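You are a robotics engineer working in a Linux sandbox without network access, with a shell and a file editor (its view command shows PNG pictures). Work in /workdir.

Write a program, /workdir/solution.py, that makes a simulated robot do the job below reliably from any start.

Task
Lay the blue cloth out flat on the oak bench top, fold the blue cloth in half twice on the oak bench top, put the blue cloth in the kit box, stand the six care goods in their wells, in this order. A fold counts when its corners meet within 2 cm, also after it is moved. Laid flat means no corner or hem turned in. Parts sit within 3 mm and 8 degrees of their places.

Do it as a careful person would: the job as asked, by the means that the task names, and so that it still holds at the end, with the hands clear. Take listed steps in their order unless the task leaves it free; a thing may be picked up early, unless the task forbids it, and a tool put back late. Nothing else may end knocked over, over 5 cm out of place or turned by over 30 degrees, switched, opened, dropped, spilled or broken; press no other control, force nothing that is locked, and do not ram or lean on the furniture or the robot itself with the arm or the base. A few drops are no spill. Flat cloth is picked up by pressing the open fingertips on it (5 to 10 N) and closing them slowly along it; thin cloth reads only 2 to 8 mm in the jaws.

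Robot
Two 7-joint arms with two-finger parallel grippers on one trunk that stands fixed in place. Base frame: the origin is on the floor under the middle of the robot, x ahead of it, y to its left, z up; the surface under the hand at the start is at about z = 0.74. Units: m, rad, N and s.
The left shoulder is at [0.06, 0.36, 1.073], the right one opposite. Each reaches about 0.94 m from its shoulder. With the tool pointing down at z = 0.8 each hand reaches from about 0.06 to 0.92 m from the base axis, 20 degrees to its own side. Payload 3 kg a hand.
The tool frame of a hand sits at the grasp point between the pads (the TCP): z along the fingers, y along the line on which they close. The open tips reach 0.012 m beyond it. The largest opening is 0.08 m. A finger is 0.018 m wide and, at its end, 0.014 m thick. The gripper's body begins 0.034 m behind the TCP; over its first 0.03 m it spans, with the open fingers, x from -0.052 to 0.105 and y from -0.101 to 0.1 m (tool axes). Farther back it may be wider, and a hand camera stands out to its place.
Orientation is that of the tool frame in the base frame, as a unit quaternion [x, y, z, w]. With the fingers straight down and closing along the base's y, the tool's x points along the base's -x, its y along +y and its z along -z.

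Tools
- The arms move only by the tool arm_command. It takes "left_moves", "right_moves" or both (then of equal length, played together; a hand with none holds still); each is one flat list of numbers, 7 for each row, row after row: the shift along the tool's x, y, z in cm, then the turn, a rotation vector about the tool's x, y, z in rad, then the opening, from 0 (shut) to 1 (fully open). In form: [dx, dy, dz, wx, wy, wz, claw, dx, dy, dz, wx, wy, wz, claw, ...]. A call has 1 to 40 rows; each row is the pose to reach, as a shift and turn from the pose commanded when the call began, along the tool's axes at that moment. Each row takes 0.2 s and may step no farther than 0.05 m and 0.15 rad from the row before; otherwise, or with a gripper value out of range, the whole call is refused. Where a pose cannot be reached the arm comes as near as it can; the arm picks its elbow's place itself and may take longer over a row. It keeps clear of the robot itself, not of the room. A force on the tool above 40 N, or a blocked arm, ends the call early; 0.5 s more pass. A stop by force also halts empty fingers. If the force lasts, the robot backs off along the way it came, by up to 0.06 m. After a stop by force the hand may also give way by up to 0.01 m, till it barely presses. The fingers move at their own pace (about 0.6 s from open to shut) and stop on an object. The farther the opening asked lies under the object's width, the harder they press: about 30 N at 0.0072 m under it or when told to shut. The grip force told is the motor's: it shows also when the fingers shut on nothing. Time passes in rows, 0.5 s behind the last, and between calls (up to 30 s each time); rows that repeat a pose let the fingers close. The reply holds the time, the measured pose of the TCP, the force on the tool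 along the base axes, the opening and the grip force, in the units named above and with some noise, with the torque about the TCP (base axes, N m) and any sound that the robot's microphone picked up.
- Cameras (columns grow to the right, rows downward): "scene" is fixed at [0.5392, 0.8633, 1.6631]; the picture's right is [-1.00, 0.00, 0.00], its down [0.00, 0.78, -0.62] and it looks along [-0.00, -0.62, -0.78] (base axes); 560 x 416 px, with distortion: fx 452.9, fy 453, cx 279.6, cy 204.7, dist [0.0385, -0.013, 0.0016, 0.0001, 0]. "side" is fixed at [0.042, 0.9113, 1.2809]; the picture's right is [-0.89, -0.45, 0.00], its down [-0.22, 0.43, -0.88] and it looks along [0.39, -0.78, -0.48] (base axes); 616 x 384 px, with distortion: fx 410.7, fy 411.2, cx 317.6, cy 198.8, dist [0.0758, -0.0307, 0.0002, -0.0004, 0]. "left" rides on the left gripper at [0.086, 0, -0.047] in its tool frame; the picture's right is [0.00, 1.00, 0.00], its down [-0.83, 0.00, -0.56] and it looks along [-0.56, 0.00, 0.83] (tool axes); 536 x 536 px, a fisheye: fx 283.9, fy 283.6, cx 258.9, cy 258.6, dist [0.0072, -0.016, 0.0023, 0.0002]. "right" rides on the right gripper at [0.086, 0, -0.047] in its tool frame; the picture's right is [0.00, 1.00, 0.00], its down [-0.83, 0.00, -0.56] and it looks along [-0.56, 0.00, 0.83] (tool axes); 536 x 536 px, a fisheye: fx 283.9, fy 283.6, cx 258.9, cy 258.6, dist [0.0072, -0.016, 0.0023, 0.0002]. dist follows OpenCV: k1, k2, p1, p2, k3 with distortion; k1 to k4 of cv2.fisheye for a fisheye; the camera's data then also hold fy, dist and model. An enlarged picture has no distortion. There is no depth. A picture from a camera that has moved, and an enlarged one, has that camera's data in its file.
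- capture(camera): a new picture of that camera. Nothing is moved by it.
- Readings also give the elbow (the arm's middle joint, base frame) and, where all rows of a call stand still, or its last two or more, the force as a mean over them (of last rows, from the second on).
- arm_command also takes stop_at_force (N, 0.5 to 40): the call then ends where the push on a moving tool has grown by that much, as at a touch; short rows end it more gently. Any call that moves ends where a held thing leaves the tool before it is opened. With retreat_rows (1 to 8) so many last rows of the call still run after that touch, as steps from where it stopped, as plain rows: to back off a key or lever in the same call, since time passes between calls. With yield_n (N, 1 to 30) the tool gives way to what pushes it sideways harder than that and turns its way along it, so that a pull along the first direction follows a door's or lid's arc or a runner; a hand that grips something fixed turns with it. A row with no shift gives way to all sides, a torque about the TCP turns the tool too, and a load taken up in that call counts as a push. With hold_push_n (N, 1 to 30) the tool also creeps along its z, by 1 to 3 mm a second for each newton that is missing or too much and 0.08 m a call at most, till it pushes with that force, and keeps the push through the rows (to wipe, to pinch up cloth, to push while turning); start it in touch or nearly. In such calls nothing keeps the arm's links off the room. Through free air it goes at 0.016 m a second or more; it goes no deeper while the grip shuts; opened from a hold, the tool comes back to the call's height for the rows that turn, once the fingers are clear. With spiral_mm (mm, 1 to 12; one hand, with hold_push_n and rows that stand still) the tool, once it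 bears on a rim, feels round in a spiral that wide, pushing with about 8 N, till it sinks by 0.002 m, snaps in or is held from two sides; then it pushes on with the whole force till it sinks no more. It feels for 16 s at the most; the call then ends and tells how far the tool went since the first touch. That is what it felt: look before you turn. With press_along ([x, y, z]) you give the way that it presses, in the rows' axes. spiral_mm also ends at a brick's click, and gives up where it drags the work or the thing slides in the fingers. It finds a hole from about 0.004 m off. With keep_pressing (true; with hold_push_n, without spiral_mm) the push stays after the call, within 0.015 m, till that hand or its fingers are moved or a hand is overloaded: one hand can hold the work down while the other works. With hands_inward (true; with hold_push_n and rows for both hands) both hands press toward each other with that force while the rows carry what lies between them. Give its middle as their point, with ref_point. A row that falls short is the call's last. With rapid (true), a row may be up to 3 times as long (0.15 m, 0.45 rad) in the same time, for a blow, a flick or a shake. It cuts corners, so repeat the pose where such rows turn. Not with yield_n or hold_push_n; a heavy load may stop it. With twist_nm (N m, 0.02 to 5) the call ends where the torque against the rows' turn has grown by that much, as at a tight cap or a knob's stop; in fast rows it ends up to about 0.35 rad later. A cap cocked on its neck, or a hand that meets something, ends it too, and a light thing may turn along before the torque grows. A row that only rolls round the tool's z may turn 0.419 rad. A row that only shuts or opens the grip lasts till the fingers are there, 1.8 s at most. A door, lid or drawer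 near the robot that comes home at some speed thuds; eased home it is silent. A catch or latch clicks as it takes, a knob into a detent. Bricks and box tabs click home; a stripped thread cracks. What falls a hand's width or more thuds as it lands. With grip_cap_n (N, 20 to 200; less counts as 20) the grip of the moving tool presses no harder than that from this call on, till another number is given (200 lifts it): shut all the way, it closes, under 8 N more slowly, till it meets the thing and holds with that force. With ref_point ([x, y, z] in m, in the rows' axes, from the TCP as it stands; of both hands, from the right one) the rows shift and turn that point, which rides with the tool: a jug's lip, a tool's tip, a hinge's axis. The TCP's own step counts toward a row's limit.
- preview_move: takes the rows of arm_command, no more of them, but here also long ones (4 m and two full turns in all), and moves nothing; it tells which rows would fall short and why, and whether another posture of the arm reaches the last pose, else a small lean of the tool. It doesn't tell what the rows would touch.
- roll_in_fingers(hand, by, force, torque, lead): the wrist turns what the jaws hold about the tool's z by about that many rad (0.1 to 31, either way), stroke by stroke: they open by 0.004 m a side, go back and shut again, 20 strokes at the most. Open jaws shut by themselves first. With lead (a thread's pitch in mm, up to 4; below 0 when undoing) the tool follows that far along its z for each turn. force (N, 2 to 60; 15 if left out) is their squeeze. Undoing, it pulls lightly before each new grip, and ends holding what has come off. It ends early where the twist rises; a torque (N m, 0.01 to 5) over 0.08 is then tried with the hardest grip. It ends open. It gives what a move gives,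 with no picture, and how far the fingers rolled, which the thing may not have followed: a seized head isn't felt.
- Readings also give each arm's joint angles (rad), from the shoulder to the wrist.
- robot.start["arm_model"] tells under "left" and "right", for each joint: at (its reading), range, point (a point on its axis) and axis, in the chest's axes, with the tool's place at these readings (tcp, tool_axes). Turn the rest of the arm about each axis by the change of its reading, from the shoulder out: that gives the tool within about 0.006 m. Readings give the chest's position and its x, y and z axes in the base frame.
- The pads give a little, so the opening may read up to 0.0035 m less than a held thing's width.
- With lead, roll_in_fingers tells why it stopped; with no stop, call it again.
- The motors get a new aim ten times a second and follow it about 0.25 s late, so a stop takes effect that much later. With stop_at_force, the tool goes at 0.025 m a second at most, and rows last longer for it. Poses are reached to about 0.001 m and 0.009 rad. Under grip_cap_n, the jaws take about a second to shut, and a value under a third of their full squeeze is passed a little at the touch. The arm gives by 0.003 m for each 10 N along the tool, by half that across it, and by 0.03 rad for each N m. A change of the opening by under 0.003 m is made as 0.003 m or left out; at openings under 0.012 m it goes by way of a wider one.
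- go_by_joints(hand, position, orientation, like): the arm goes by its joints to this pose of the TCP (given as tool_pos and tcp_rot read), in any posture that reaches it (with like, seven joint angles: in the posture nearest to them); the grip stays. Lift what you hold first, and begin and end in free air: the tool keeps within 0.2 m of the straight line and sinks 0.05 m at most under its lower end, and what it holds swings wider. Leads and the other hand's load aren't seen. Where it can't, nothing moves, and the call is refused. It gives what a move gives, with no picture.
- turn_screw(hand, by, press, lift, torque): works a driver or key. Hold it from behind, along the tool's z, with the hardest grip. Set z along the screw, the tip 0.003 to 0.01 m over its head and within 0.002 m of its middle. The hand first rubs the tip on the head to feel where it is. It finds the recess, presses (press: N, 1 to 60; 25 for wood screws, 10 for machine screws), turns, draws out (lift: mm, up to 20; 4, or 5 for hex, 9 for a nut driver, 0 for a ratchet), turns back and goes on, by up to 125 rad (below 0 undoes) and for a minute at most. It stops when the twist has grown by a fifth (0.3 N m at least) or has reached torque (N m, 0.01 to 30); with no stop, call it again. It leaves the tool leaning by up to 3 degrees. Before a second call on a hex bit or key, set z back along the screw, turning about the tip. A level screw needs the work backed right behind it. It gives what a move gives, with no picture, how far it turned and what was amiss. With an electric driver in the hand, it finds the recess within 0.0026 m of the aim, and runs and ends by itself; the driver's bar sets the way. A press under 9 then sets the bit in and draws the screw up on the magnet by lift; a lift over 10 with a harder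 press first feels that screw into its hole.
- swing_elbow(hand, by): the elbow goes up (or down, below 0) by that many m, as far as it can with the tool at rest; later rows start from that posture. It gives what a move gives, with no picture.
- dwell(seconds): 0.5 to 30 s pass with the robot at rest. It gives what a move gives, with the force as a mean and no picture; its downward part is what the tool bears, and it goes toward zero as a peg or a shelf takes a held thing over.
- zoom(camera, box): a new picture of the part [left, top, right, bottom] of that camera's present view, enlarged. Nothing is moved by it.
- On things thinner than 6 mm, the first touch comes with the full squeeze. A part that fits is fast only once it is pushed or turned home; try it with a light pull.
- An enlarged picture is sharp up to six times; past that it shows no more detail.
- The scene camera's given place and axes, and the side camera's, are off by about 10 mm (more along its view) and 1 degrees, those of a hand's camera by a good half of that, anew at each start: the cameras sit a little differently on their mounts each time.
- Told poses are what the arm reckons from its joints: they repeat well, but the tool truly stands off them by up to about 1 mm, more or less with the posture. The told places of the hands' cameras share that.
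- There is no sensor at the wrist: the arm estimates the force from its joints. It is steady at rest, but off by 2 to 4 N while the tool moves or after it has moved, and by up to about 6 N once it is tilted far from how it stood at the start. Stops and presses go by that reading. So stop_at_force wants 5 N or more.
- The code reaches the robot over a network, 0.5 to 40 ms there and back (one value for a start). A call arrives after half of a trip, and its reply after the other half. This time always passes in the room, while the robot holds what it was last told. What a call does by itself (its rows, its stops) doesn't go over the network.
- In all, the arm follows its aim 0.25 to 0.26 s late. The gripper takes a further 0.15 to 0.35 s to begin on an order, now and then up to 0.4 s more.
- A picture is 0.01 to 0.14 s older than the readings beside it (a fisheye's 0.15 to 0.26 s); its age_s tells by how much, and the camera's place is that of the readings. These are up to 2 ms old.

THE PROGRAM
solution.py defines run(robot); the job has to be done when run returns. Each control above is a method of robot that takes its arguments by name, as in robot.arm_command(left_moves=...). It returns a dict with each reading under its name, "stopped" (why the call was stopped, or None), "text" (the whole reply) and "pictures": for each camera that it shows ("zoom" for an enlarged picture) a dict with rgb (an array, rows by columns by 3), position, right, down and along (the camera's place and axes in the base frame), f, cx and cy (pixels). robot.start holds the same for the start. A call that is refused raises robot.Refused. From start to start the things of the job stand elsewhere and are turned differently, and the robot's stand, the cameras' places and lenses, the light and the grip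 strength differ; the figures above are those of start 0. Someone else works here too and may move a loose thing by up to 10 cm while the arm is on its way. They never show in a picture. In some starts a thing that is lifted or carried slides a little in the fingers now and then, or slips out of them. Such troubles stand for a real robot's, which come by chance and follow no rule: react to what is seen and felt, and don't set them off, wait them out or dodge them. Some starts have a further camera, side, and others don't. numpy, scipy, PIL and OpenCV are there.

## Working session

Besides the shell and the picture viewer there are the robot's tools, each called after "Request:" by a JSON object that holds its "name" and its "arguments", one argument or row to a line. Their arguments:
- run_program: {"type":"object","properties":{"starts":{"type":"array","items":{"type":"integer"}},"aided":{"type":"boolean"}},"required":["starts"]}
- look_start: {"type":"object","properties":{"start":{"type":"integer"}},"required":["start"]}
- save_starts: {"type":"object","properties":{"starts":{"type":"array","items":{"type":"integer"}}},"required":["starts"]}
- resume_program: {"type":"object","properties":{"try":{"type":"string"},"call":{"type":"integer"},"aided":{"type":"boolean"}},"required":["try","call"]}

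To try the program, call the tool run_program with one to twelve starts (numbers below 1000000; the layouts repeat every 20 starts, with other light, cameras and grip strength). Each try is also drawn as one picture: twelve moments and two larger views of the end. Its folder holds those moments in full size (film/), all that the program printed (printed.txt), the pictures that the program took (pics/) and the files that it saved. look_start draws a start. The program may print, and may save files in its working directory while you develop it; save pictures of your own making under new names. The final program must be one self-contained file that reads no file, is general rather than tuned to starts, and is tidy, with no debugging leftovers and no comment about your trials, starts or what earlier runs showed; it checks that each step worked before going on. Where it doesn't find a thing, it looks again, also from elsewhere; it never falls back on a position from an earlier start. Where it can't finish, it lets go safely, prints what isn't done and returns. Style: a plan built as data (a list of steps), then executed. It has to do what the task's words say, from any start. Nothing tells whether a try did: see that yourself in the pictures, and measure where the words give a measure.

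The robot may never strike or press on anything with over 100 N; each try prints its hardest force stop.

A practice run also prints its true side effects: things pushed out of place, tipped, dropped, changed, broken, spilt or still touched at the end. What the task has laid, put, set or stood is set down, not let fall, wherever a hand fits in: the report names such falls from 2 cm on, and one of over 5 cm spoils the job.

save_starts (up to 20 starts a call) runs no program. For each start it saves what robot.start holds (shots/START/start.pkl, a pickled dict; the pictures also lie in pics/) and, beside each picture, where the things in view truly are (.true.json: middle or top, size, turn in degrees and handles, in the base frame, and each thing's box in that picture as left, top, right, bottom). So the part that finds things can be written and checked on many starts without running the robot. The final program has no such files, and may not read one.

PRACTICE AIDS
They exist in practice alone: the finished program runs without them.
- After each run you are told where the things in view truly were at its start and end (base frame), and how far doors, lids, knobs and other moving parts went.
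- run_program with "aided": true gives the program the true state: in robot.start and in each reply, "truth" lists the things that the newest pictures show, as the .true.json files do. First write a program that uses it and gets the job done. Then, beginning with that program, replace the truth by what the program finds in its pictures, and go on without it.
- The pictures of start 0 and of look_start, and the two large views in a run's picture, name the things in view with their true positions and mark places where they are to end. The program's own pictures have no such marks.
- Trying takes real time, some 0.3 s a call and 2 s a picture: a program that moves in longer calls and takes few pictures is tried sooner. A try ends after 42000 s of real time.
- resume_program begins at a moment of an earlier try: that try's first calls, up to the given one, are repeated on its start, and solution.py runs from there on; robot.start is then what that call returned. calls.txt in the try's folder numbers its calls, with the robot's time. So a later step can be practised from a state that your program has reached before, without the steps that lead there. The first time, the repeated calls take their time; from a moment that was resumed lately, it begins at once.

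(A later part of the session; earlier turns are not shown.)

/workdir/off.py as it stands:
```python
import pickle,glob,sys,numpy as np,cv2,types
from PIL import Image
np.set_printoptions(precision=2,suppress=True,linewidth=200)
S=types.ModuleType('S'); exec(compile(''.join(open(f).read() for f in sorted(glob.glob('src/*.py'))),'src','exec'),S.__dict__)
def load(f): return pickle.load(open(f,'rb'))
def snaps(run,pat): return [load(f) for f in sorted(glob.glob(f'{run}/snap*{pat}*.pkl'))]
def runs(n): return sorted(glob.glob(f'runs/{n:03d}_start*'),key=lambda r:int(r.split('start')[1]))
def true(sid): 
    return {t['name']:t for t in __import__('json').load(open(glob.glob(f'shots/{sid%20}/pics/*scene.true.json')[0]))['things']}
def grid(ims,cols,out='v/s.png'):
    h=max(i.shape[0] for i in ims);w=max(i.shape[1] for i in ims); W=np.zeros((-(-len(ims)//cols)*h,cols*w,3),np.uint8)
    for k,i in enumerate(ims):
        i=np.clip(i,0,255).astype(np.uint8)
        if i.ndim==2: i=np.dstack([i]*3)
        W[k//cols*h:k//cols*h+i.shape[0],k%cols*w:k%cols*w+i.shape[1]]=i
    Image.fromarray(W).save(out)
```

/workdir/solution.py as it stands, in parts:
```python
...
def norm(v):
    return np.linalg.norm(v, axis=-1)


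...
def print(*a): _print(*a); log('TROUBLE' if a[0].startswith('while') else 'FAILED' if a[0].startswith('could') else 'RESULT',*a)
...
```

```bash
cd /workdir && for s in 8 11 3 12 5 17; do echo == $s; grep  "^PREP\|^STEP stand\|^FAILED\|^END\|STOP\|^LATE\|^UNDONE\|^pick" runs/137_start$s/log.txt | grep -v "stop_at_force" | cut -c1-150 | head -30; done
```

```text
== 8
pick teal wash bottle [ 0.2694  0.0688  0.7848  1.2019 -0.2452 -0.6343] (0.031, 0.04476000000000001, -0.68, None)
PREP near {'name': 'teal wash bottle', 'centre': [0.218, -0.369, 0.775], 'size': [0.031, 0.031, 0.07], 'yaw': -43.0, 'tilt': 0, 'foot_top_z': [0.74, 0
STEP stand the teal wash bottle in its well call 44
pick teal wash bottle [ 0.2194 -0.3687  0.7848 -0.3689 -0.6343  0.2452] (0.031, 0.04476000000000001, -0.68, None)
UNDONE []
END teal wash bottle [0.513, -0.237, 0.779] 0 [-2. -1.] min 1.7234670082728067
pick green silk reel [ 0.3155 -0.3125  0.7772  0.2691 -0.3085 -0.0851] (0.025, 0.03724, -0.32, None)
#76  n=6  real=116 clk=103.4 R=[0.3149, -0.3132, 0.856, 0.264, -0.3089, -0.0836] F=[-2.4, 0.1, -1.2] o=0.0 g=25.5 e=-0.3581 q3=0.005 STOP stopped in r
PREPFAIL stopped on the way: stopped in row 4 (right hand): the held thing left the tool; the commanded pose is now the measured one
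STEP stand the green silk reel in its well call 77
pick green silk reel [ 0.315  -0.3125  0.7772  0.2696 -0.3084 -0.0852] (0.025, 0.03724, -0.32, None)
UNDONE []
END green silk reel [0.456, -0.29, 0.767] 0 [ 0. -1.] min 2.4257965207099916
== 11
pick purple pearl vial [ 0.4558 -0.0721  0.775   0.7142  0.      0.    ] (0.016, 0.035, 0, None)
pick purple pearl vial [ 0.783  -0.138   0.7836  0.298   0.6592  0.2024] (0.016, np.float64(0.04357067242409808), np.float64(0.689577448190849), None)
pick purple pearl vial [ 0.8064 -0.1383  0.7545 -0.2113  0.     -0.    ] (0.016, 0.0145, 0, 0.0)
pick purple pearl vial [ 0.7692 -0.1291  0.757   2.755   0.7699 -0.3134] (0.016, 0.017, np.float64(-0.8312188786040475), 0.0)
PREP inv {'name': 'purple pearl vial', 'centre': [0.794, -0.134, 0.765], 'size': [0.016, 0.016, 0.05], 'yaw': -136.0, 'tilt': 180, 'foot_top_z': [0.74
STEP stand the purple pearl vial in its well call 129
pick purple pearl vial [ 0.7928 -0.1349  0.7836  0.298   0.6592  0.2025] (0.016, np.float64(0.04357067242409808), np.float64(0.689577448190849), None)
pick purple pearl vial [ 0.7986 -0.139   0.7545 -0.2242  0.     -0.    ] (0.016, 0.0145, 0, 0.0)
pick purple pearl vial [ 0.7665 -0.127   0.757   2.7689  0.7741 -0.3027] (0.016, 0.017, np.float64(-0.8312188786040475), 0.0)
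pick purple pearl vial [ 0.7948 -0.1319  0.775   0.3864  0.      0.    ] (0.016, 0.035, 0, None)
#219  n=2 {'hold_push_n': 10, 'spiral_mm': 4} real=411 clk=348.8 R=[0.493, -0.4914, 0.778, -0.2063, 0.0036, -0.0044] F=[2.3, 0.3, 1.5] o=0.016 g=38.3 
UNDONE []
END purple pearl vial [0.492, -0.494, 0.769] 0 [-1. -4.] min 6.910000014305115
== 3
pick teal wash bottle [ 0.3856 -0.3545  0.78    0.1023  0.      0.    ] (0.031, 0.04000000000000001, 0, None)
pick teal wash bottle [0.6836 0.0654 0.775  0.5987 0.4647 0.317 ] (0.031, 0.035, np.float64(0.5624997965473943), None)
pick teal wash bottle [0.6901 0.0705 0.7555 0.1032 0.     0.    ] (0.031, 0.0155, 0, 0.0)
#82  n=7  real=134 clk=123.0 R=[0.6934, 0.0711, 0.8595, 0.102, 0.0057, 0.0063] F=[-0.5, 1.2, -1.1] o=0.0 g=21.2 e=-0.196 q3=0.075 STOP stopped in row 
PREPFAIL stopped on the way: stopped in row 6 (right hand): the held thing left the tool; the commanded pose is now the measured one
STEP stand the teal wash bottle in its well call 83
pick teal wash bottle [0.7065 0.0725 0.7645 3.274  0.9499 0.1265] (0.031, 0.0245, np.float64(-0.9582965302475022), 0.0)
pick teal wash bottle [0.6959 0.0732 0.78   0.6835 0.     0.    ] (0.031, 0.04000000000000001, 0, None)
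UNDONE []
END teal wash bottle [0.665, -0.29, 0.779] 0 [-1. -1.] min 3.5695414781570434
== 12
pick yellow wax stick [ 0.5169 -0.2203  0.775   0.3822  0.      0.    ] (0.02, 0.035, 0, None)
pick yellow wax stick [0.5604 0.2079 0.7801 0.8486 0.4338 0.4924] (0.02, np.float64(0.040121319605383135), np.float64(0.6561853521590509), None)
pick yellow wax stick [0.5756 0.2169 0.7545 0.3484 0.     0.    ] (0.02, 0.0145, 0, 0.0)
PREPFAIL the yellow wax stick was not where it had been seen
STEP stand the yellow wax stick in its well call 79
pick yellow wax stick [0.5632 0.2097 0.759  3.5055 0.808  0.3077] (0.02, 0.019, np.float64(-0.8646109746358456), 0.0)
pick yellow wax stick [0.5676 0.2159 0.775  0.9338 0.     0.    ] (0.02, 0.035, 0, None)
UNDONE []
END yellow wax stick [0.707, -0.289, 0.772] 0 [3. 1.] min 3.328202720483144
== 5
pick red dusting brush [ 0.4917 -0.4284  0.775  -0.6717  0.     -0.    ] (0.014, 0.035, 0, None)
pick red dusting brush [ 0.7712 -0.1018  0.7853  0.3482  0.6638  0.241 ] (0.014, np.float64(0.045267452110457296), np.float64(0.7061639077894425), Non
pick red dusting brush [ 0.7966 -0.1021  0.7553 -0.1606  0.1974 -0.032 ] (0.014, 0.015300000000000001, 0.2, 0.0)
PREPFAIL the red dusting brush was not where it had been seen
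STEP stand the red dusting brush in its well call 75
pick red dusting brush [ 0.7756 -0.0995  0.756   2.982   0.8043 -0.1294] (0.014, 0.016, np.float64(-0.814632419005454), 0.0)
pick red dusting brush [ 0.7835 -0.0973  0.775   0.4337  0.      0.    ] (0.014, 0.035, 0, None)
#118  n=2 {'hold_push_n': 10, 'spiral_mm': 4} real=191 clk=172.8 R=[0.6139, -0.2911, 0.7799, 0.2083, 0.004, 0.0004] F=[2.0, 1.2, 0.5] o=0.013 g=32.2 e
UNDONE []
END red dusting brush [0.614, -0.291, 0.772] 0 [-1. -1.] min 3.2399929722150165
== 17
pick pink polish jar [0.4276 0.0967 0.775  0.8932 0.3472 0.4315] (0.038, 0.035, np.float64(0.5538213941187233), None)
PREPFAIL the pink polish jar was not where it had been seen
STEP stand the pink polish jar in its well call 34
pick pink polish jar [0.449  0.1928 0.775  1.043  0.     0.    ] (0.038, 0.035, 0, None)
UNDONE []
END pink polish jar [0.489, -0.238, 0.765] 0 [-2. -1.] min 2.0750359217325847
```

```bash
cd /workdir && cat src/[a-y]*.py > solution.py && python3 lint.py; python3 -c "import solution" && echo ok; grep -n -i "open(\|pickle\|truth\|trial\|debug\|earlier run\|start [0-9]" solution.py; awk 'length>130' solution.py | wc -l; diff good_134.py solution.py; cp solution.py cand_138.py; rm -rf src_138; cp -r src src_138
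```

```text
attr? room min
attr? goods get
ok
558:    def places(trial):
560:            view.remount(trial)
563:    def misses(trial):
564:        found = places(trial)
566:        return np.r_[(found - found.mean(0)).ravel() / (0.001 * height), (trial - mount) / 0.003]
780:    def lies_open(self):
787:        return self.lies_open() and self.share > 0.86 and self.spans(1).min() > 0.17
804:        return [tip for tip in self.tips() if tip.short > BLUNT] if self.lies_open() else []
1274:    def set_in_the_open(self, yaws):
1299:            self.set_in_the_open((0, -0.4, 0.4))
1302:            self.set_in_the_open([np.pi + turn - self.hold.across for turn in (-0.5, -0.65, -0.15)])
1313:            self.set_in_the_open((0, np.pi - 0.5, np.pi - 0.15))
1316:            self.set_in_the_open((0, -0.4, 0.4))
1675:        if not shape.lies_open() or norm(shape.middle - self.room.work) > 0.085:
0
501c501
< PALE, DEEP, DARK = (0, -1, 0), (0, 1, 0), (0, 0, -1)
---
> PALE, DEEP, DARK, ALIKE = (0, -1, 0), (0, 1, 0), (0, 0, -1), (0, 0, 0)
506c506
<          ((0.004, 0.0116), (0.045, 0.0116)), ((0.045, 0.013), (0.046, 0.013)), (0.046, PALE)),
---
>          ((0.004, 0.0116), (0.045, 0.0116)), ((0.045, 0.013), (0.046, 0.013)), (0.046, ALIKE)),
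648a649,657
> def is_on_end(placement):
>     """Whether it stands, on its foot or on its head."""
>     return abs(placement.axis[2]) > 0.9
> 
> 
> def end_heights(good, placement):
>     return placement.foot[2] + np.array([0, good.height]) * placement.axis[2]
> 
> 
675,676c684,685
< def top_end_first(view, good, lying):
<     """The placement of a lying good, turned end for end if its mark shows at the other end."""
---
> def top_end_first(views, good, lying):
>     """The placement of a lying good, turned end for end if its mark shows on the upper side of the other end."""
679c688
<     patch = 0.001 * np.array(list(product(range(-2, 3), range(-2, 3), [0])))
---
>     patch = 0.001 * np.array(list(product(range(-2, 3), range(-2, 3), [0]))) + good.width / 2 * UP
682c691,692
<         return np.median(view.sample(view.hsv, (placement.foot + height * placement.axis + patch)[None]) @ weights)
---
>         points = (placement.foot + height * placement.axis + patch)[None]
>         return sum(np.median(view.sample(view.hsv, points) @ weights) for view in views)
684c694
<     return max(lying, other, key=marked)
---
>     return max(lying, other, key=lambda placement: (marked(placement), norm(placement.foot - SHOULDER["right"])))
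688c698
<     """How a good stands on one of these floors near xy, or else how it lies or leans; the last view is from above."""
---
>     """How a good stands on one of these floors near xy, either way up, or else how it lies or leans."""
693a704,706
>     head_down = best_of(fit_level(silhouettes, Placement(at_height(xy, z + good.height), -UP)) for z in floors)
>     if head_down.fit > standing.fit + 0.1:
>         standing = head_down
702c715
<     return lying if stands(lying) else top_end_first(views[-1], good, lying)
---
>     return lying if stands(lying) else top_end_first(views, good, lying)
1046c1059
< PITCHES = (0, -0.1, -0.2, -0.32, -0.45, -0.56, 0.15, 0.3, 0.45, 0.56)
---
> PITCHES = (0, -0.1, -0.2, -0.32, -0.45, -0.56, -0.68, -0.8, 0.15, 0.3, 0.45, 0.56)
1104a1118,1119
>                 balls = arm_balls("right", pose)
>                 cost += max(self.arms.walls[1] - (balls[:, 1] - balls[:, 3]).min(), 0.0)
1123a1139,1145
>     def aslant_pose(self, pose):
>         """A pose high over the given one, moved aside if its camera would see much the same as in the sight pose."""
>         above = xy_of(self.sight_pose(pose))
>         options = [shifted(pose._replace(z=CLEAR_Z), turned((0, by), pose.yaw)) for by in (0, 0.06, -0.06)]
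>         return next((option for option in options if norm(xy_of(option) - above) > 0.05 and in_reach("right", option)
>                      and clearance(option, self.room.bystanders, self.arms.walls) > 0.015), options[0])
> 
1130c1152
<             arms.reach(pose._replace(z=CLEAR_Z), rest=1)
---
>             arms.reach(self.aslant_pose(pose), rest=1)
1146,1147c1168,1169
<         ends = placement.foot[2] + np.array([0, good.height]) * placement.axis[2]
<         over = pose._replace(z=ends.max() + good.width / 2 * norm(placement.axis[:2]) + TIP + 0.014)
---
>         top = end_heights(good, placement).max() + good.width / 2 * norm(placement.axis[:2])
>         over = pose._replace(z=top + TIP + 0.014)
1154c1176
<         sure = 1.0 if stands(placement) else 0.5
---
>         sure = 1.0 if is_on_end(placement) else 0.5
1163c1185
<         if stands(placement):
---
>         if is_on_end(placement):
1185,1186c1207,1208
<         if stands(placement):
<             pose, hold, free = self.any_yaw(standing_holds(good), middle[:2], placement.foot[2])
---
>         if is_on_end(placement):
>             pose, hold, free = self.any_yaw(standing_holds(good), middle[:2], end_heights(good, placement).min())
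1193c1215
<         if free < (0.001 if stands(placement) else -0.004):
---
>         if free < (0.001 if is_on_end(placement) else -0.004):
1281a1304,1317
>     def lay_down(self, good, placement):
>         """Lays a good that stands on its head on its side; if it is not in the open, only takes it there."""
>         room, (lying, upright) = self.room, raising_holds(good)
>         outward = heading(placement.foot[:2] - SHOULDER["right"][:2])
>         xy = placement.foot[:2] - (lying.height - good.width / 2) / 2 * unit(outward)
>         pose = pose_for(upright, xy, BENCH_Z, outward)
>         if xy[1] > room.bay[1] and not room.by_box(xy) and comes_down_to(pose) and room.clearance(pose, but=good) > 0.001:
>             self.grip(placement, pose, upright)
>             self.hold = lying
>             self.set_in_the_open((0, np.pi - 0.5, np.pi - 0.15))
>         else:
>             self.pick(good, placement)
>             self.set_in_the_open((0, -0.4, 0.4))
> 
1331c1367
<         for _ in range(5):
---
>         for _ in range(6):
1335c1371
<             if not stands(placement):
---
>             if not is_on_end(placement):
1336a1373,1374
>             elif not stands(placement):
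>                 self.lay_down(good, placement)
```

Request:
{"name": "run_program", "arguments": {
  "starts": [220,221,222,223,224,225,226,227,228,229,230,231]
}}

```text
start 220: the program ran to its end; ended at 1316 s after 664 calls; force stops 2, the hardest at 40 N; side effects: none; picture: runs/138_start220/film.png
truly, at the start (base frame, m): blue cloth middle [0.616, 0.327, 0.76], its own corners [[0.531, 0.369, 0.746], [0.606, 0.312, 0.741], [0.586, 0.267, 0.743], [0.659, 0.414, 0.741]], 24% lying open; oak bench top top [0.69, -0.04, 0.74], turned -90.0 degrees; kit box top [0.6, -0.218, 0.744], turned -90.0 degrees; teal wash bottle middle [0.465, -0.134, 0.775], turned -50.0 degrees; yellow wax stick middle [0.522, -0.01, 0.768], turned 143.0 degrees; pink polish jar middle [0.406, -0.254, 0.761], turned -122.0 degrees; red dusting brush middle [0.379, -0.425, 0.768], turned 6.0 degrees; green silk reel middle [0.481, -0.507, 0.763], turned 149.0 degrees; purple pearl vial middle [0.374, -0.196, 0.765], turned 101.0 degrees; navy kit box middle [0.6, -0.27, 0.753], turned -90.0 degrees
truly, at the end (base frame, m): blue cloth middle [0.605, -0.214, 0.749], its own corners [[0.689, -0.164, 0.746], [0.689, -0.166, 0.748], [0.688, -0.163, 0.749], [0.683, -0.165, 0.75]], 24% lying open; oak bench top top [0.69, -0.04, 0.74], turned -90.0 degrees; kit box top [0.6, -0.219, 0.744], turned -90.0 degrees; teal wash bottle middle [0.664, -0.34, 0.779], turned -52.0 degrees; yellow wax stick middle [0.606, -0.339, 0.772], turned 106.0 degrees; pink polish jar middle [0.542, -0.339, 0.765], turned -125.0 degrees; red dusting brush middle [0.663, -0.391, 0.772], turned 14.0 degrees; green silk reel middle [0.606, -0.391, 0.767], turned -115.0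 degrees; purple pearl vial middle [0.542, -0.392, 0.769], turned 70.0 degrees; navy kit box middle [0.6, -0.271, 0.753], turned -90.0 degrees
while spreading the cloth: the hands cannot both reach the cloth
while spreading the cloth: the hands cannot both reach the cloth
while spreading the cloth: the hands cannot both reach the cloth
could not smooth the folded cloth: a corner of the top ply is turned over
could not stand the pink polish jar in its well: the pink polish jar was not where it had been seen
the job is done

start 221: the program ran to its end; ended at 1359 s after 702 calls; force stops 2, the hardest at 40 N; side effects: none; picture: runs/138_start221/film.png
truly, at the start (base frame, m): blue cloth middle [0.677, 0.165, 0.76], its own corners [[0.602, 0.235, 0.744], [0.647, 0.173, 0.743], [0.642, 0.098, 0.772], [0.762, 0.228, 0.741]], 25% lying open; oak bench top top [0.74, -0.14, 0.74], turned -90.0 degrees; kit box top [0.65, -0.318, 0.744], turned -90.0 degrees; teal wash bottle middle [0.498, -0.26, 0.775], turned -16.0 degrees; yellow wax stick middle [0.443, -0.365, 0.768], turned 30.0 degrees; pink polish jar middle [0.594, -0.109, 0.761], turned 7.0 degrees; red dusting brush middle [0.512, -0.447, 0.768], turned 33.0 degrees; green silk reel middle [0.418, -0.279, 0.763], turned 161.0 degrees; purple pearl vial middle [0.568, -0.182, 0.765], turned 167.0 degrees; navy kit box middle [0.65, -0.37, 0.753], turned -90.0 degrees
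truly, at the end (base frame, m): blue cloth middle [0.648, -0.32, 0.75], its own corners [[0.719, -0.25, 0.752], [0.707, -0.253, 0.762], [0.717, -0.253, 0.745], [0.713, -0.253, 0.748]], 24% lying open; oak bench top top [0.74, -0.14, 0.74], turned -90.0 degrees; kit box top [0.651, -0.324, 0.744], turned -91.0 degrees; teal wash bottle middle [0.713, -0.446, 0.779], turned -58.0 degrees; yellow wax stick middle [0.655, -0.444, 0.772], turned 11.0 degrees; pink polish jar middle [0.59, -0.443, 0.765], turned -27.0 degrees; red dusting brush middle [0.711, -0.498, 0.772], turned 36.0 degrees; green silk reel middle [0.653, -0.496, 0.767], turned 29.0 degrees; purple pearl vial middle [0.59, -0.495, 0.769], turned -56.0 degrees; navy kit box middle [0.65, -0.376, 0.753], turned -91.0 degrees
could not get the purple pearl vial out of the cloth's way: stopped on the way: stopped in row 8 (right hand): the held thing left the tool; the commanded pose is now the measured one
while spreading the cloth: the cloth is not in the fingers
could not stand the green silk reel in its well: the green silk reel was not where it had been seen
the job is done

start 222: the program ran to its end; ended at 545 s after 310 calls; force stops 0; side effects: none; picture: runs/138_start222/film.png
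truly, at the start (base frame, m): blue cloth middle [0.53, 0.279, 0.759], its own corners [[0.459, 0.334, 0.76], [0.521, 0.277, 0.74], [0.5, 0.222, 0.742], [0.576, 0.364, 0.741]], 26% lying open; oak bench top top [0.59, -0.09, 0.74], turned -90.0 degrees; kit box top [0.5, -0.268, 0.744], turned -90.0 degrees; teal wash bottle middle [0.283, -0.321, 0.775], turned 44.0 degrees; yellow wax stick middle [0.377, -0.058, 0.768], turned -34.0 degrees; pink polish jar middle [0.299, -0.205, 0.761], turned 108.0 degrees; red dusting brush middle [0.355, -0.404, 0.768], turned 11.0 degrees; green silk reel middle [0.36, -0.578, 0.763], turned 87.0 degrees; purple pearl vial middle [0.33, -0.513, 0.765], turned -81.0 degrees; navy kit box middle [0.5, -0.32, 0.753], turned -90.0 degrees
truly, at the end (base frame, m): blue cloth middle [0.499, -0.267, 0.75], its own corners [[0.565, -0.191, 0.747], [0.558, -0.196, 0.746], [0.561, -0.196, 0.745], [0.562, -0.195, 0.748]], 24% lying open; oak bench top top [0.59, -0.09, 0.74], turned -90.0 degrees; kit box top [0.498, -0.267, 0.744], turned -90.0 degrees; teal wash bottle middle [0.561, -0.387, 0.779], turned 31.0 degrees; yellow wax stick middle [0.505, -0.387, 0.772], turned -79.0 degrees; pink polish jar middle [0.44, -0.387, 0.765], turned 67.0 degrees; red dusting brush middle [0.561, -0.44, 0.772], turned 39.0 degrees; green silk reel middle [0.504, -0.438, 0.767], turned 44.0 degrees; purple pearl vial middle [0.439, -0.439, 0.769], turned -63.0 degrees; navy kit box middle [0.498, -0.319, 0.753], turned -90.0 degrees; orange seed bead jar middle [0.87, 0.41, 0.782], turned -99.0 degrees
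the job is done

start 223: the program ran to its end; ended at 883 s after 449 calls; force stops 1, the hardest at 40 N; side effects: none; picture: runs/138_start223/film.png
truly, at the start (base frame, m): blue cloth middle [0.566, 0.358, 0.76], its own corners [[0.463, 0.354, 0.749], [0.539, 0.319, 0.743], [0.6, 0.264, 0.757], [0.611, 0.438, 0.741]], 25% lying open; oak bench top top [0.69, 0.01, 0.74], turned -90.0 degrees; kit box top [0.6, -0.168, 0.744], turned -90.0 degrees; teal wash bottle middle [0.383, -0.354, 0.775], turned 135.0 degrees; yellow wax stick middle [0.533, -0.441, 0.768], turned 7.0 degrees; pink polish jar middle [0.516, 0.053, 0.761], turned -88.0 degrees; red dusting brush middle [0.371, -0.238, 0.768], turned -4.0 degrees; green silk reel middle [0.455, -0.262, 0.763], turned 111.0 degrees; purple pearl vial middle [0.405, -0.305, 0.765], turned -14.0 degrees; navy kit box middle [0.6, -0.22, 0.753], turned -90.0 degrees
truly, at the end (base frame, m): blue cloth middle [0.596, -0.161, 0.748], its own corners [[0.647, -0.088, 0.746], [0.66, -0.085, 0.745], [0.659, -0.085, 0.749], [0.652, -0.086, 0.745]], 25% lying open; oak bench top top [0.69, 0.01, 0.74], turned -90.0 degrees; kit box top [0.601, -0.169, 0.744], turned -90.0 degrees; teal wash bottle middle [0.664, -0.289, 0.779], turned 165.0 degrees; yellow wax stick middle [0.607, -0.289, 0.772], turned 21.0 degrees; pink polish jar middle [0.543, -0.289, 0.765], turned -122.0 degrees; red dusting brush middle [0.665, -0.341, 0.772], turned -45.0 degrees; green silk reel middle [0.606, -0.34, 0.767], turned 168.0 degrees; purple pearl vial middle [0.543, -0.341, 0.769], turned -43.0 degrees; navy kit box middle [0.601, -0.221, 0.753], turned -90.0 degrees
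could not stand the pink polish jar in its well: stopped on the way: stopped in row 5 (right hand): the held thing left the tool; the commanded pose is now the measured one
could not stand the yellow wax stick in its well: stopped on the way: stopped in row 4 (right hand): the held thing left the tool; the commanded pose is now the measured one
the job is done

start 224: the program ran to its end; ended at 654 s after 353 calls; force stops 0; side effects: none; picture: runs/138_start224/film.png
truly, at the start (base frame, m): blue cloth middle [0.604, 0.157, 0.759], its own corners [[0.535, 0.229, 0.755], [0.58, 0.163, 0.741], [0.575, 0.091, 0.745], [0.69, 0.21, 0.741]], 29% lying open; oak bench top top [0.74, -0.09, 0.74], turned -90.0 degrees; kit box top [0.65, -0.268, 0.744], turned -90.0 degrees; teal wash bottle middle [0.471, -0.191, 0.775], turned -63.0 degrees; yellow wax stick middle [0.48, -0.312, 0.768], turned 83.0 degrees; pink polish jar middle [0.446, -0.111, 0.761], turned -118.0 degrees; red dusting brush middle [0.457, -0.486, 0.768], turned 1.0 degrees; green silk reel middle [0.466, -0.379, 0.763], turned -96.0 degrees; purple pearl vial middle [0.526, -0.042, 0.765], turned 79.0 degrees; navy kit box middle [0.65, -0.32, 0.753], turned -90.0 degrees
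truly, at the end (base frame, m): blue cloth middle [0.649, -0.258, 0.75], its own corners [[0.711, -0.189, 0.746], [0.714, -0.183, 0.745], [0.711, -0.186, 0.761], [0.71, -0.186, 0.745]], 24% lying open; oak bench top top [0.74, -0.09, 0.74], turned -90.0 degrees; kit box top [0.657, -0.263, 0.744], turned -92.0 degrees; teal wash bottle middle [0.717, -0.386, 0.779], turned -65.0 degrees; yellow wax stick middle [0.659, -0.383, 0.772], turned 71.0 degrees; pink polish jar middle [0.595, -0.381, 0.765], turned -180.0 degrees; red dusting brush middle [0.714, -0.439, 0.772], turned 6.0 degrees; green silk reel middle [0.656, -0.435, 0.767], turned -164.0 degrees; purple pearl vial middle [0.593, -0.433, 0.769], turned 35.0 degrees; navy kit box middle [0.655, -0.315, 0.753], turned -92.0 degrees
could not stand the green silk reel in its well: the green silk reel was not where it had been seen
the job is done

start 225: the program ran to its end; ended at 1713 s after 807 calls; force stops 2, the hardest at 53 N; side effects: none; picture: runs/138_start225/film.png
truly, at the start (base frame, m): blue cloth middle [0.547, 0.423, 0.757], its own corners [[0.471, 0.487, 0.746], [0.535, 0.417, 0.74], [0.527, 0.293, 0.741], [0.634, 0.503, 0.741]], 32% lying open; oak bench top top [0.64, 0.06, 0.74], turned -90.0 degrees; kit box top [0.55, -0.118, 0.744], turned -90.0 degrees; teal wash bottle middle [0.33, -0.331, 0.775], turned 81.0 degrees; yellow wax stick middle [0.417, -0.362, 0.768], turned 157.0 degrees; pink polish jar middle [0.388, -0.159, 0.761], turned -132.0 degrees; red dusting brush middle [0.49, -0.429, 0.768], turned 26.0 degrees; green silk reel middle [0.33, -0.229, 0.763], turned 24.0 degrees; purple pearl vial middle [0.412, 0.035, 0.765], turned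 -66.0 degrees; navy kit box middle [0.55, -0.17, 0.753], turned -90.0 degrees
truly, at the end (base frame, m): blue cloth middle [0.557, -0.128, 0.75], its own corners [[0.62, -0.049, 0.755], [0.627, -0.069, 0.747], [0.629, -0.064, 0.745], [0.622, -0.062, 0.757]], 25% lying open; oak bench top top [0.64, 0.06, 0.74], turned -90.0 degrees; kit box top [0.551, -0.126, 0.744], turned -90.0 degrees; teal wash bottle middle [0.615, -0.247, 0.779], turned 74.0 degrees; yellow wax stick middle [0.558, -0.246, 0.772], turned 158.0 degrees; pink polish jar middle [0.494, -0.246, 0.765], turned -160.0 degrees; red dusting brush middle [0.616, -0.297, 0.772], turned 75.0 degrees; green silk reel middle [0.558, -0.298, 0.767], turned 63.0 degrees; purple pearl vial middle [0.493, -0.299, 0.769], turned -104.0 degrees; navy kit box middle [0.551, -0.178, 0.753], turned -90.0 degrees; orange seed bead jar middle [0.92, 0.56, 0.782], turned -99.0 degrees
while spreading the cloth: the right hand fell short
while spreading the cloth: the cloth is not in the fingers
while spreading the cloth: the cloth is not in the fingers
while spreading the cloth: the cloth is not in the fingers
while spreading the cloth: the cloth is not in the fingers
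the job is done

start 226: the program ran to its end; ended at 1131 s after 561 calls; force stops 1, the hardest at 40 N; side effects: none; picture: runs/138_start226/film.png
truly, at the start (base frame, m): blue cloth middle [0.456, 0.239, 0.761], its own corners [[0.374, 0.268, 0.753], [0.447, 0.235, 0.741], [0.422, 0.182, 0.741], [0.501, 0.337, 0.741]], 24% lying open; oak bench top top [0.59, -0.09, 0.74], turned -90.0 degrees; kit box top [0.5, -0.268, 0.744], turned -90.0 degrees; teal wash bottle middle [0.408, -0.503, 0.775], turned -80.0 degrees; yellow wax stick middle [0.364, -0.231, 0.768], turned 68.0 degrees; pink polish jar middle [0.374, -0.119, 0.761], turned 7.0 degrees; red dusting brush middle [0.303, -0.413, 0.768], turned -24.0 degrees; green silk reel middle [0.36, -0.288, 0.763], turned 93.0 degrees; purple pearl vial middle [0.29, -0.493, 0.765], turned -11.0 degrees; navy kit box middle [0.5, -0.32, 0.753], turned -90.0 degrees; purple seed bead jar middle [0.875, 0.23, 0.782], turned -81.0 degrees; green seed bead jar middle [0.885, 0.32, 0.782], turned -90.0 degrees
truly, at the end (base frame, m): blue cloth middle [0.503, -0.258, 0.75], its own corners [[0.575, -0.185, 0.747], [0.572, -0.192, 0.749], [0.564, -0.188, 0.745], [0.563, -0.19, 0.746]], 25% lying open; oak bench top top [0.59, -0.09, 0.74], turned -90.0 degrees; kit box top [0.501, -0.263, 0.744], turned -92.0 degrees; teal wash bottle middle [0.56, -0.384, 0.779], turned 18.0 degrees; yellow wax stick middle [0.502, -0.383, 0.772], turned 44.0 degrees; pink polish jar middle [0.439, -0.381, 0.765], turned -25.0 degrees; red dusting brush middle [0.558, -0.438, 0.772], turned 117.0 degrees; green silk reel middle [0.5, -0.435, 0.767], turned 136.0 degrees; purple pearl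 vial middle [0.436, -0.432, 0.769], turned 51.0 degrees; navy kit box middle [0.499, -0.315, 0.753], turned -92.0 degrees; orange seed bead jar middle [0.87, 0.41, 0.782], turned -99.0 degrees
could not smooth the folded cloth: the quarters do not lie on each other
the job is done

start 227: the program ran to its end; ended at 576 s after 310 calls; force stops 0; side effects: none; picture: runs/138_start227/film.png
truly, at the start (base frame, m): blue cloth middle [0.534, 0.314, 0.757], its own corners [[0.43, 0.328, 0.745], [0.517, 0.303, 0.741], [0.589, 0.198, 0.742], [0.58, 0.395, 0.741]], 30% lying open; oak bench top top [0.59, -0.09, 0.74], turned -90.0 degrees; kit box top [0.5, -0.268, 0.744], turned -90.0 degrees; teal wash bottle middle [0.292, -0.108, 0.775], turned 39.0 degrees; yellow wax stick middle [0.282, -0.403, 0.768], turned 43.0 degrees; pink polish jar middle [0.32, -0.32, 0.761], turned 63.0 degrees; red dusting brush middle [0.402, -0.496, 0.768], turned 13.0 degrees; green silk reel middle [0.301, -0.252, 0.763], turned 32.0 degrees; purple pearl vial middle [0.361, -0.07, 0.765], turned -60.0 degrees; navy kit box middle [0.5, -0.32, 0.753], turned -90.0 degrees; purple seed bead jar middle [0.875, 0.23, 0.782], turned -81.0 degrees; green seed bead jar middle [0.885, 0.32, 0.782], turned -90.0 degrees; orange seed bead jar middle [0.87, 0.41, 0.782], turned -99.0 degrees
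truly, at the end (base frame, m): blue cloth middle [0.503, -0.272, 0.75], its own corners [[0.577, -0.206, 0.749], [0.574, -0.211, 0.746], [0.576, -0.206, 0.745], [0.573, -0.214, 0.758]], 24% lying open; oak bench top top [0.59, -0.09, 0.74], turned -90.0 degrees; kit box top [0.502, -0.272, 0.744], turned -92.0 degrees; teal wash bottle middle [0.562, -0.393, 0.779], turned 13.0 degrees; yellow wax stick middle [0.504, -0.392, 0.772], turned 46.0 degrees; pink polish jar middle [0.441, -0.39, 0.765], turned 10.0 degrees; red dusting brush middle [0.561, -0.445, 0.772], turned -44.0 degrees; green silk reel middle [0.503, -0.444, 0.767], turned 56.0 degrees; purple pearl vial middle [0.44, -0.442, 0.769], turned -54.0 degrees; navy kit box middle [0.501, -0.324, 0.753], turned -92.0 degrees; orange seed bead jar middle [0.87, 0.41, 0.782], turned -99.0 degrees
the job is done

start 228: the program ran to its end; ended at 605 s after 345 calls; force stops 0; side effects: none; picture: runs/138_start228/film.png
truly, at the start (base frame, m): blue cloth middle [0.451, 0.436, 0.758], its own corners [[0.351, 0.44, 0.751], [0.434, 0.422, 0.741], [0.473, 0.364, 0.755], [0.446, 0.542, 0.741]], 29% lying open; oak bench top top [0.54, 0.06, 0.74], turned -90.0 degrees; kit box top [0.45, -0.118, 0.744], turned -90.0 degrees; teal wash bottle middle [0.269, 0.069, 0.775], turned 47.0 degrees; yellow wax stick middle [0.306, -0.005, 0.768], turned -146.0 degrees; pink polish jar middle [0.29, -0.191, 0.761], turned 88.0 degrees; red dusting brush middle [0.396, -0.369, 0.768], turned 3.0 degrees; green silk reel middle [0.315, -0.313, 0.763], turned 177.0 degrees; purple pearl vial middle [0.255, -0.276, 0.765], turned 146.0 degrees; navy kit box middle [0.45, -0.17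, 0.753], turned -90.0 degrees; purple seed bead jar middle [0.825, 0.38, 0.782], turned -81.0 degrees; green seed bead jar middle [0.835, 0.47, 0.782], turned -90.0 degrees
truly, at the end (base frame, m): blue cloth middle [0.449, -0.12, 0.75], its own corners [[0.521, -0.062, 0.746], [0.518, -0.06, 0.747], [0.525, -0.054, 0.756], [0.516, -0.052, 0.75]], 26% lying open; oak bench top top [0.54, 0.06, 0.74], turned -90.0 degrees; kit box top [0.449, -0.118, 0.744], turned -91.0 degrees; teal wash bottle middle [0.51, -0.239, 0.779], turned 10.0 degrees; yellow wax stick middle [0.452, -0.238, 0.772], turned 163.0 degrees; pink polish jar middle [0.388, -0.236, 0.765], turned 48.0 degrees; red dusting brush middle [0.508, -0.292, 0.772], turned 14.0 degrees; green silk reel middle [0.451, -0.29, 0.767], turned -150.0 degrees; purple pearl vial middle [0.387, -0.288, 0.769], turned 157.0 degrees; navy kit box middle [0.448, -0.17, 0.753], turned -91.0 degrees; orange seed bead jar middle [0.82, 0.56, 0.782], turned -99.0 degrees; green seed bead jar middle [0.835, 0.47, 0.782], turned -90.0 degrees; purple seed bead jar middle [0.825, 0.38, 0.782], turned -81.0 degrees
the job is done

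start 229: the program ran to its end; ended at 574 s after 310 calls; force stops 1, the hardest at 40 N; side effects: none; picture: runs/138_start229/film.png
truly, at the start (base frame, m): blue cloth middle [0.584, 0.232, 0.756], its own corners [[0.508, 0.314, 0.753], [0.561, 0.233, 0.741], [0.592, 0.089, 0.741], [0.651, 0.296, 0.741]], 31% lying open; oak bench top top [0.64, -0.09, 0.74], turned -90.0 degrees; kit box top [0.55, -0.268, 0.744], turned -90.0 degrees; teal wash bottle middle [0.352, -0.225, 0.775], turned 7.0 degrees; yellow wax stick middle [0.411, -0.225, 0.768], turned 156.0 degrees; pink polish jar middle [0.434, -0.123, 0.761], turned 100.0 degrees; red dusting brush middle [0.387, -0.48, 0.768], turned -18.0 degrees; green silk reel middle [0.317, -0.292, 0.763], turned 80.0 degrees; purple pearl vial middle [0.385, -0.341, 0.765], turned 173.0 degrees; navy kit box middle [0.55, -0.32, 0.753], turned -90.0 degrees; purple seed bead jar middle [0.925, 0.23, 0.782], turned -81.0 degrees; green seed bead jar middle [0.935, 0.32, 0.782], turned -90.0 degrees; orange seed bead jar middle [0.92, 0.41, 0.782], turned -99.0 degrees
truly, at the end (base frame, m): blue cloth middle [0.548, -0.27, 0.75], its own corners [[0.615, -0.198, 0.746], [0.609, -0.197, 0.746], [0.61, -0.195, 0.745], [0.616, -0.208, 0.747]], 23% lying open; oak bench top top [0.64, -0.09, 0.74], turned -90.0 degrees; kit box top [0.552, -0.266, 0.744], turned -92.0 degrees; teal wash bottle middle [0.611, -0.388, 0.779], turned 0.0 degrees; yellow wax stick middle [0.553, -0.386, 0.772], turned 143.0 degrees; pink polish jar middle [0.49, -0.384, 0.765], turned 75.0 degrees; red dusting brush middle [0.61, -0.44, 0.772], turned -7.0 degrees; green silk reel middle [0.552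, -0.438, 0.767], turned 146.0 degrees; purple pearl vial middle [0.488, -0.436, 0.769], turned -166.0 degrees; navy kit box middle [0.55, -0.318, 0.753], turned -92.0 degrees
could not stand the green silk reel in its well: the green silk reel was not where it had been seen
the job is done

start 230: the program ran to its end; ended at 640 s after 332 calls; force stops 1, the hardest at 40 N; side effects: none; picture: runs/138_start230/film.png
truly, at the start (base frame, m): blue cloth middle [0.641, 0.133, 0.757], its own corners [[0.541, 0.146, 0.747], [0.625, 0.119, 0.741], [0.672, 0.08, 0.757], [0.672, 0.227, 0.741]], 29% lying open; oak bench top top [0.74, -0.14, 0.74], turned -90.0 degrees; kit box top [0.65, -0.318, 0.744], turned -90.0 degrees; teal wash bottle middle [0.438, -0.357, 0.775], turned -147.0 degrees; yellow wax stick middle [0.558, -0.622, 0.768], turned -147.0 degrees; pink polish jar middle [0.459, -0.272, 0.761], turned 156.0 degrees; red dusting brush middle [0.603, -0.543, 0.768], turned -23.0 degrees; green silk reel middle [0.499, -0.128, 0.763], turned 114.0 degrees; purple pearl vial middle [0.517, -0.513, 0.765], turned -130.0 degrees; navy kit box middle [0.65, -0.37, 0.753], turned -90.0 degrees
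truly, at the end (base frame, m): blue cloth middle [0.648, -0.315, 0.751], its own corners [[0.711, -0.236, 0.748], [0.709, -0.243, 0.751], [0.704, -0.239, 0.745], [0.701, -0.24, 0.748]], 24% lying open; oak bench top top [0.74, -0.14, 0.74], turned -90.0 degrees; kit box top [0.65, -0.318, 0.744], turned -90.0 degrees; teal wash bottle middle [0.714, -0.438, 0.779], turned -178.0 degrees; yellow wax stick middle [0.656, -0.439, 0.772], turned -126.0 degrees; pink polish jar middle [0.593, -0.438, 0.765], turned 113.0 degrees; red dusting brush middle [0.715, -0.49, 0.772], turned -119.0 degrees; green silk reel middle [0.657, -0.491, 0.767], turned 5.0 degrees; purple pearl vial middle [0.592, -0.491, 0.769], turned -126.0 degrees; navy kit box middle [0.65, -0.37, 0.753], turned -90.0 degrees
the job is done

start 231: the program ran to its end; ended at 668 s after 371 calls; force stops 1, the hardest at 40 N; side effects: none; picture: runs/138_start231/film.png
truly, at the start (base frame, m): blue cloth middle [0.533, 0.17, 0.757], its own corners [[0.439, 0.212, 0.746], [0.51, 0.169, 0.742], [0.549, 0.03, 0.742], [0.609, 0.223, 0.741]], 31% lying open; oak bench top top [0.64, -0.14, 0.74], turned -90.0 degrees; kit box top [0.55, -0.318, 0.744], turned -90.0 degrees; teal wash bottle middle [0.34, -0.265, 0.775], turned -128.0 degrees; yellow wax stick middle [0.327, -0.552, 0.768], turned -123.0 degrees; pink polish jar middle [0.409, -0.449, 0.761], turned 142.0 degrees; red dusting brush middle [0.374, -0.387, 0.768], turned -31.0 degrees; green silk reel middle [0.375, -0.648, 0.763], turned -165.0 degrees; purple pearl vial middle [0.455, -0.073, 0.765], turned -166.0 degrees; navy kit box middle [0.55, -0.37, 0.753], turned -90.0 degrees
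truly, at the end (base frame, m): blue cloth middle [0.546, -0.317, 0.75], its own corners [[0.618, -0.251, 0.747], [0.604, -0.247, 0.75], [0.613, -0.246, 0.745], [0.606, -0.245, 0.745]], 25% lying open; oak bench top top [0.64, -0.14, 0.74], turned -90.0 degrees; kit box top [0.551, -0.317, 0.744], turned -92.0 degrees; teal wash bottle middle [0.611, -0.44, 0.779], turned -145.0 degrees; yellow wax stick middle [0.554, -0.437, 0.772], turned -98.0 degrees; pink polish jar middle [0.489, -0.436, 0.765], turned 145.0 degrees; red dusting brush middle [0.609, -0.491, 0.772], turned -19.0 degrees; green silk reel middle [0.552, -0.49, 0.767], turned 109.0 degrees; purple pearl vial middle [0.488, -0.487, 0.769], turned 139.0 degrees; navy kit box middle [0.549, -0.369, 0.753], turned -92.0 degrees
could not stand the green silk reel in its well: stopped on the way: stopped in row 4 (right hand): the held thing left the tool; the commanded pose is now the measured one
the job is done
```

```bash
cd /workdir && cmp solution.py cand_138.py && cp solution.py good_138.py; cat > gap138.py <<'E'
import numpy as np, itertools
C={220:[[0.689,-0.164,0.746],[0.689,-0.166,0.748],[0.688,-0.163,0.749],[0.683,-0.165,0.75]],
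221:[[0.719,-0.25,0.752],[0.707,-0.253,0.762],[0.717,-0.253,0.745],[0.713,-0.253,0.748]],
222:[[0.565,-0.191,0.747],[0.558,-0.196,0.746],[0.561,-0.196,0.745],[0.562,-0.195,0.748]],
223:[[0.647,-0.088,0.746],[0.66,-0.085,0.745],[0.659,-0.085,0.749],[0.652,-0.086,0.745]],
224:[[0.711,-0.189,0.746],[0.714,-0.183,0.745],[0.711,-0.186,0.761],[0.71,-0.186,0.745]],
225:[[0.62,-0.049,0.755],[0.627,-0.069,0.747],[0.629,-0.064,0.745],[0.622,-0.062,0.757]],
226:[[0.575,-0.185,0.747],[0.572,-0.192,0.749],[0.564,-0.188,0.745],[0.563,-0.19,0.746]],
227:[[0.577,-0.206,0.749],[0.574,-0.211,0.746],[0.576,-0.206,0.745],[0.573,-0.214,0.758]],
228:[[0.521,-0.062,0.746],[0.518,-0.06,0.747],[0.525,-0.054,0.756],[0.516,-0.052,0.75]],
229:[[0.615,-0.198,0.746],[0.609,-0.197,0.746],[0.61,-0.195,0.745],[0.616,-0.208,0.747]],
230:[[0.711,-0.236,0.748],[0.709,-0.243,0.751],[0.704,-0.239,0.745],[0.701,-0.24,0.748]],
231:[[0.618,-0.251,0.747],[0.604,-0.247,0.75],[0.613,-0.246,0.745],[0.606,-0.245,0.745]]}
for s,c in C.items():
    c=np.array(c); P=list(itertools.combinations(range(4),2))
    print(s,'3D %.1f'%max(1000*np.linalg.norm(c[i]-c[j]) for i,j in P),'plan %.1f'%max(1000*np.linalg.norm((c[i]-c[j])[:2]) for i,j in P))
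E
python3 gap138.py; cat t79.py
```

```text
220 3D 7.3 plan 6.1
221 3D 19.7 plan 12.4
222 3D 8.7 plan 8.6
223 3D 13.4 plan 13.3
224 3D 16.6 plan 6.7
225 3D 22.6 plan 21.2
226 3D 13.0 plan 13.0
227 3D 15.6 plan 8.9
228 3D 13.4 plan 11.2
229 3D 14.5 plan 14.3
230 3D 10.8 plan 10.8
231 3D 14.9 plan 14.6
from off import *
import json,re,os
exec(open('gap.py').read().split('for k,c')[0])
ims=[]
for k,c in C.items():
    d=glob.glob(f'runs/1[2-9][0-9]_start{k}')[0]
    F=sorted((f for f in glob.glob(d+'/pics/*.png') if re.search('left|right',f)),key=lambda f:int(os.path.basename(f).split('_')[0]))
    f=F[-1]; p=json.load(open(f[:-3]+'json')); p['rgb']=np.array(Image.open(f).convert('RGB')); v=S.View(p)
    c=np.array(c); m=c[:,:2].mean(0)-[.06,.06]; h=.125; N=310; g=2*h/N
    im=v.plan(m-h,m+h,.746,g)[:N,:N]; b=S.warmth(im)<-.2; med=np.median(im[b],0); im=np.clip((im-med)*2.5+[90,130,190],0,255).astype(np.uint8)
    im=np.ascontiguousarray(im[::-1,::-1])
    for q in c:
        ij=N-(q[:2]-m+h)/g; cv2.circle(im,(int(ij[1]),int(ij[0])),2,(255,0,0),-1); cv2.putText(im,f'{(q[2]-.74)*1000:.0f}',(int(ij[1])+3,int(ij[0])),0,.35,(255,255,255),1)
    cv2.putText(im,f'{k} {os.path.basename(f)}',(2,14),0,.5,(255,255,255),1); ims.append(im)
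grid(ims,6)
```

```bash
cd /workdir && sed -e "s/open('gap.py').read().split('for k,c')/open('gap138.py').read().split('for s,c')/; s/N=310/N=380/; s/grid(ims,6)/grid(ims,4)/" t79.py > t91.py && python3 t91.py && ls runs/138_start220/film
```

```text
00_0s.png
01_38s.png
02_85s.png
03_133s.png
04_210s.png
05_295s.png
06_466s.png
07_641s.png
08_792s.png
09_927s.png
10_1156s.png
11_1316s.png
```

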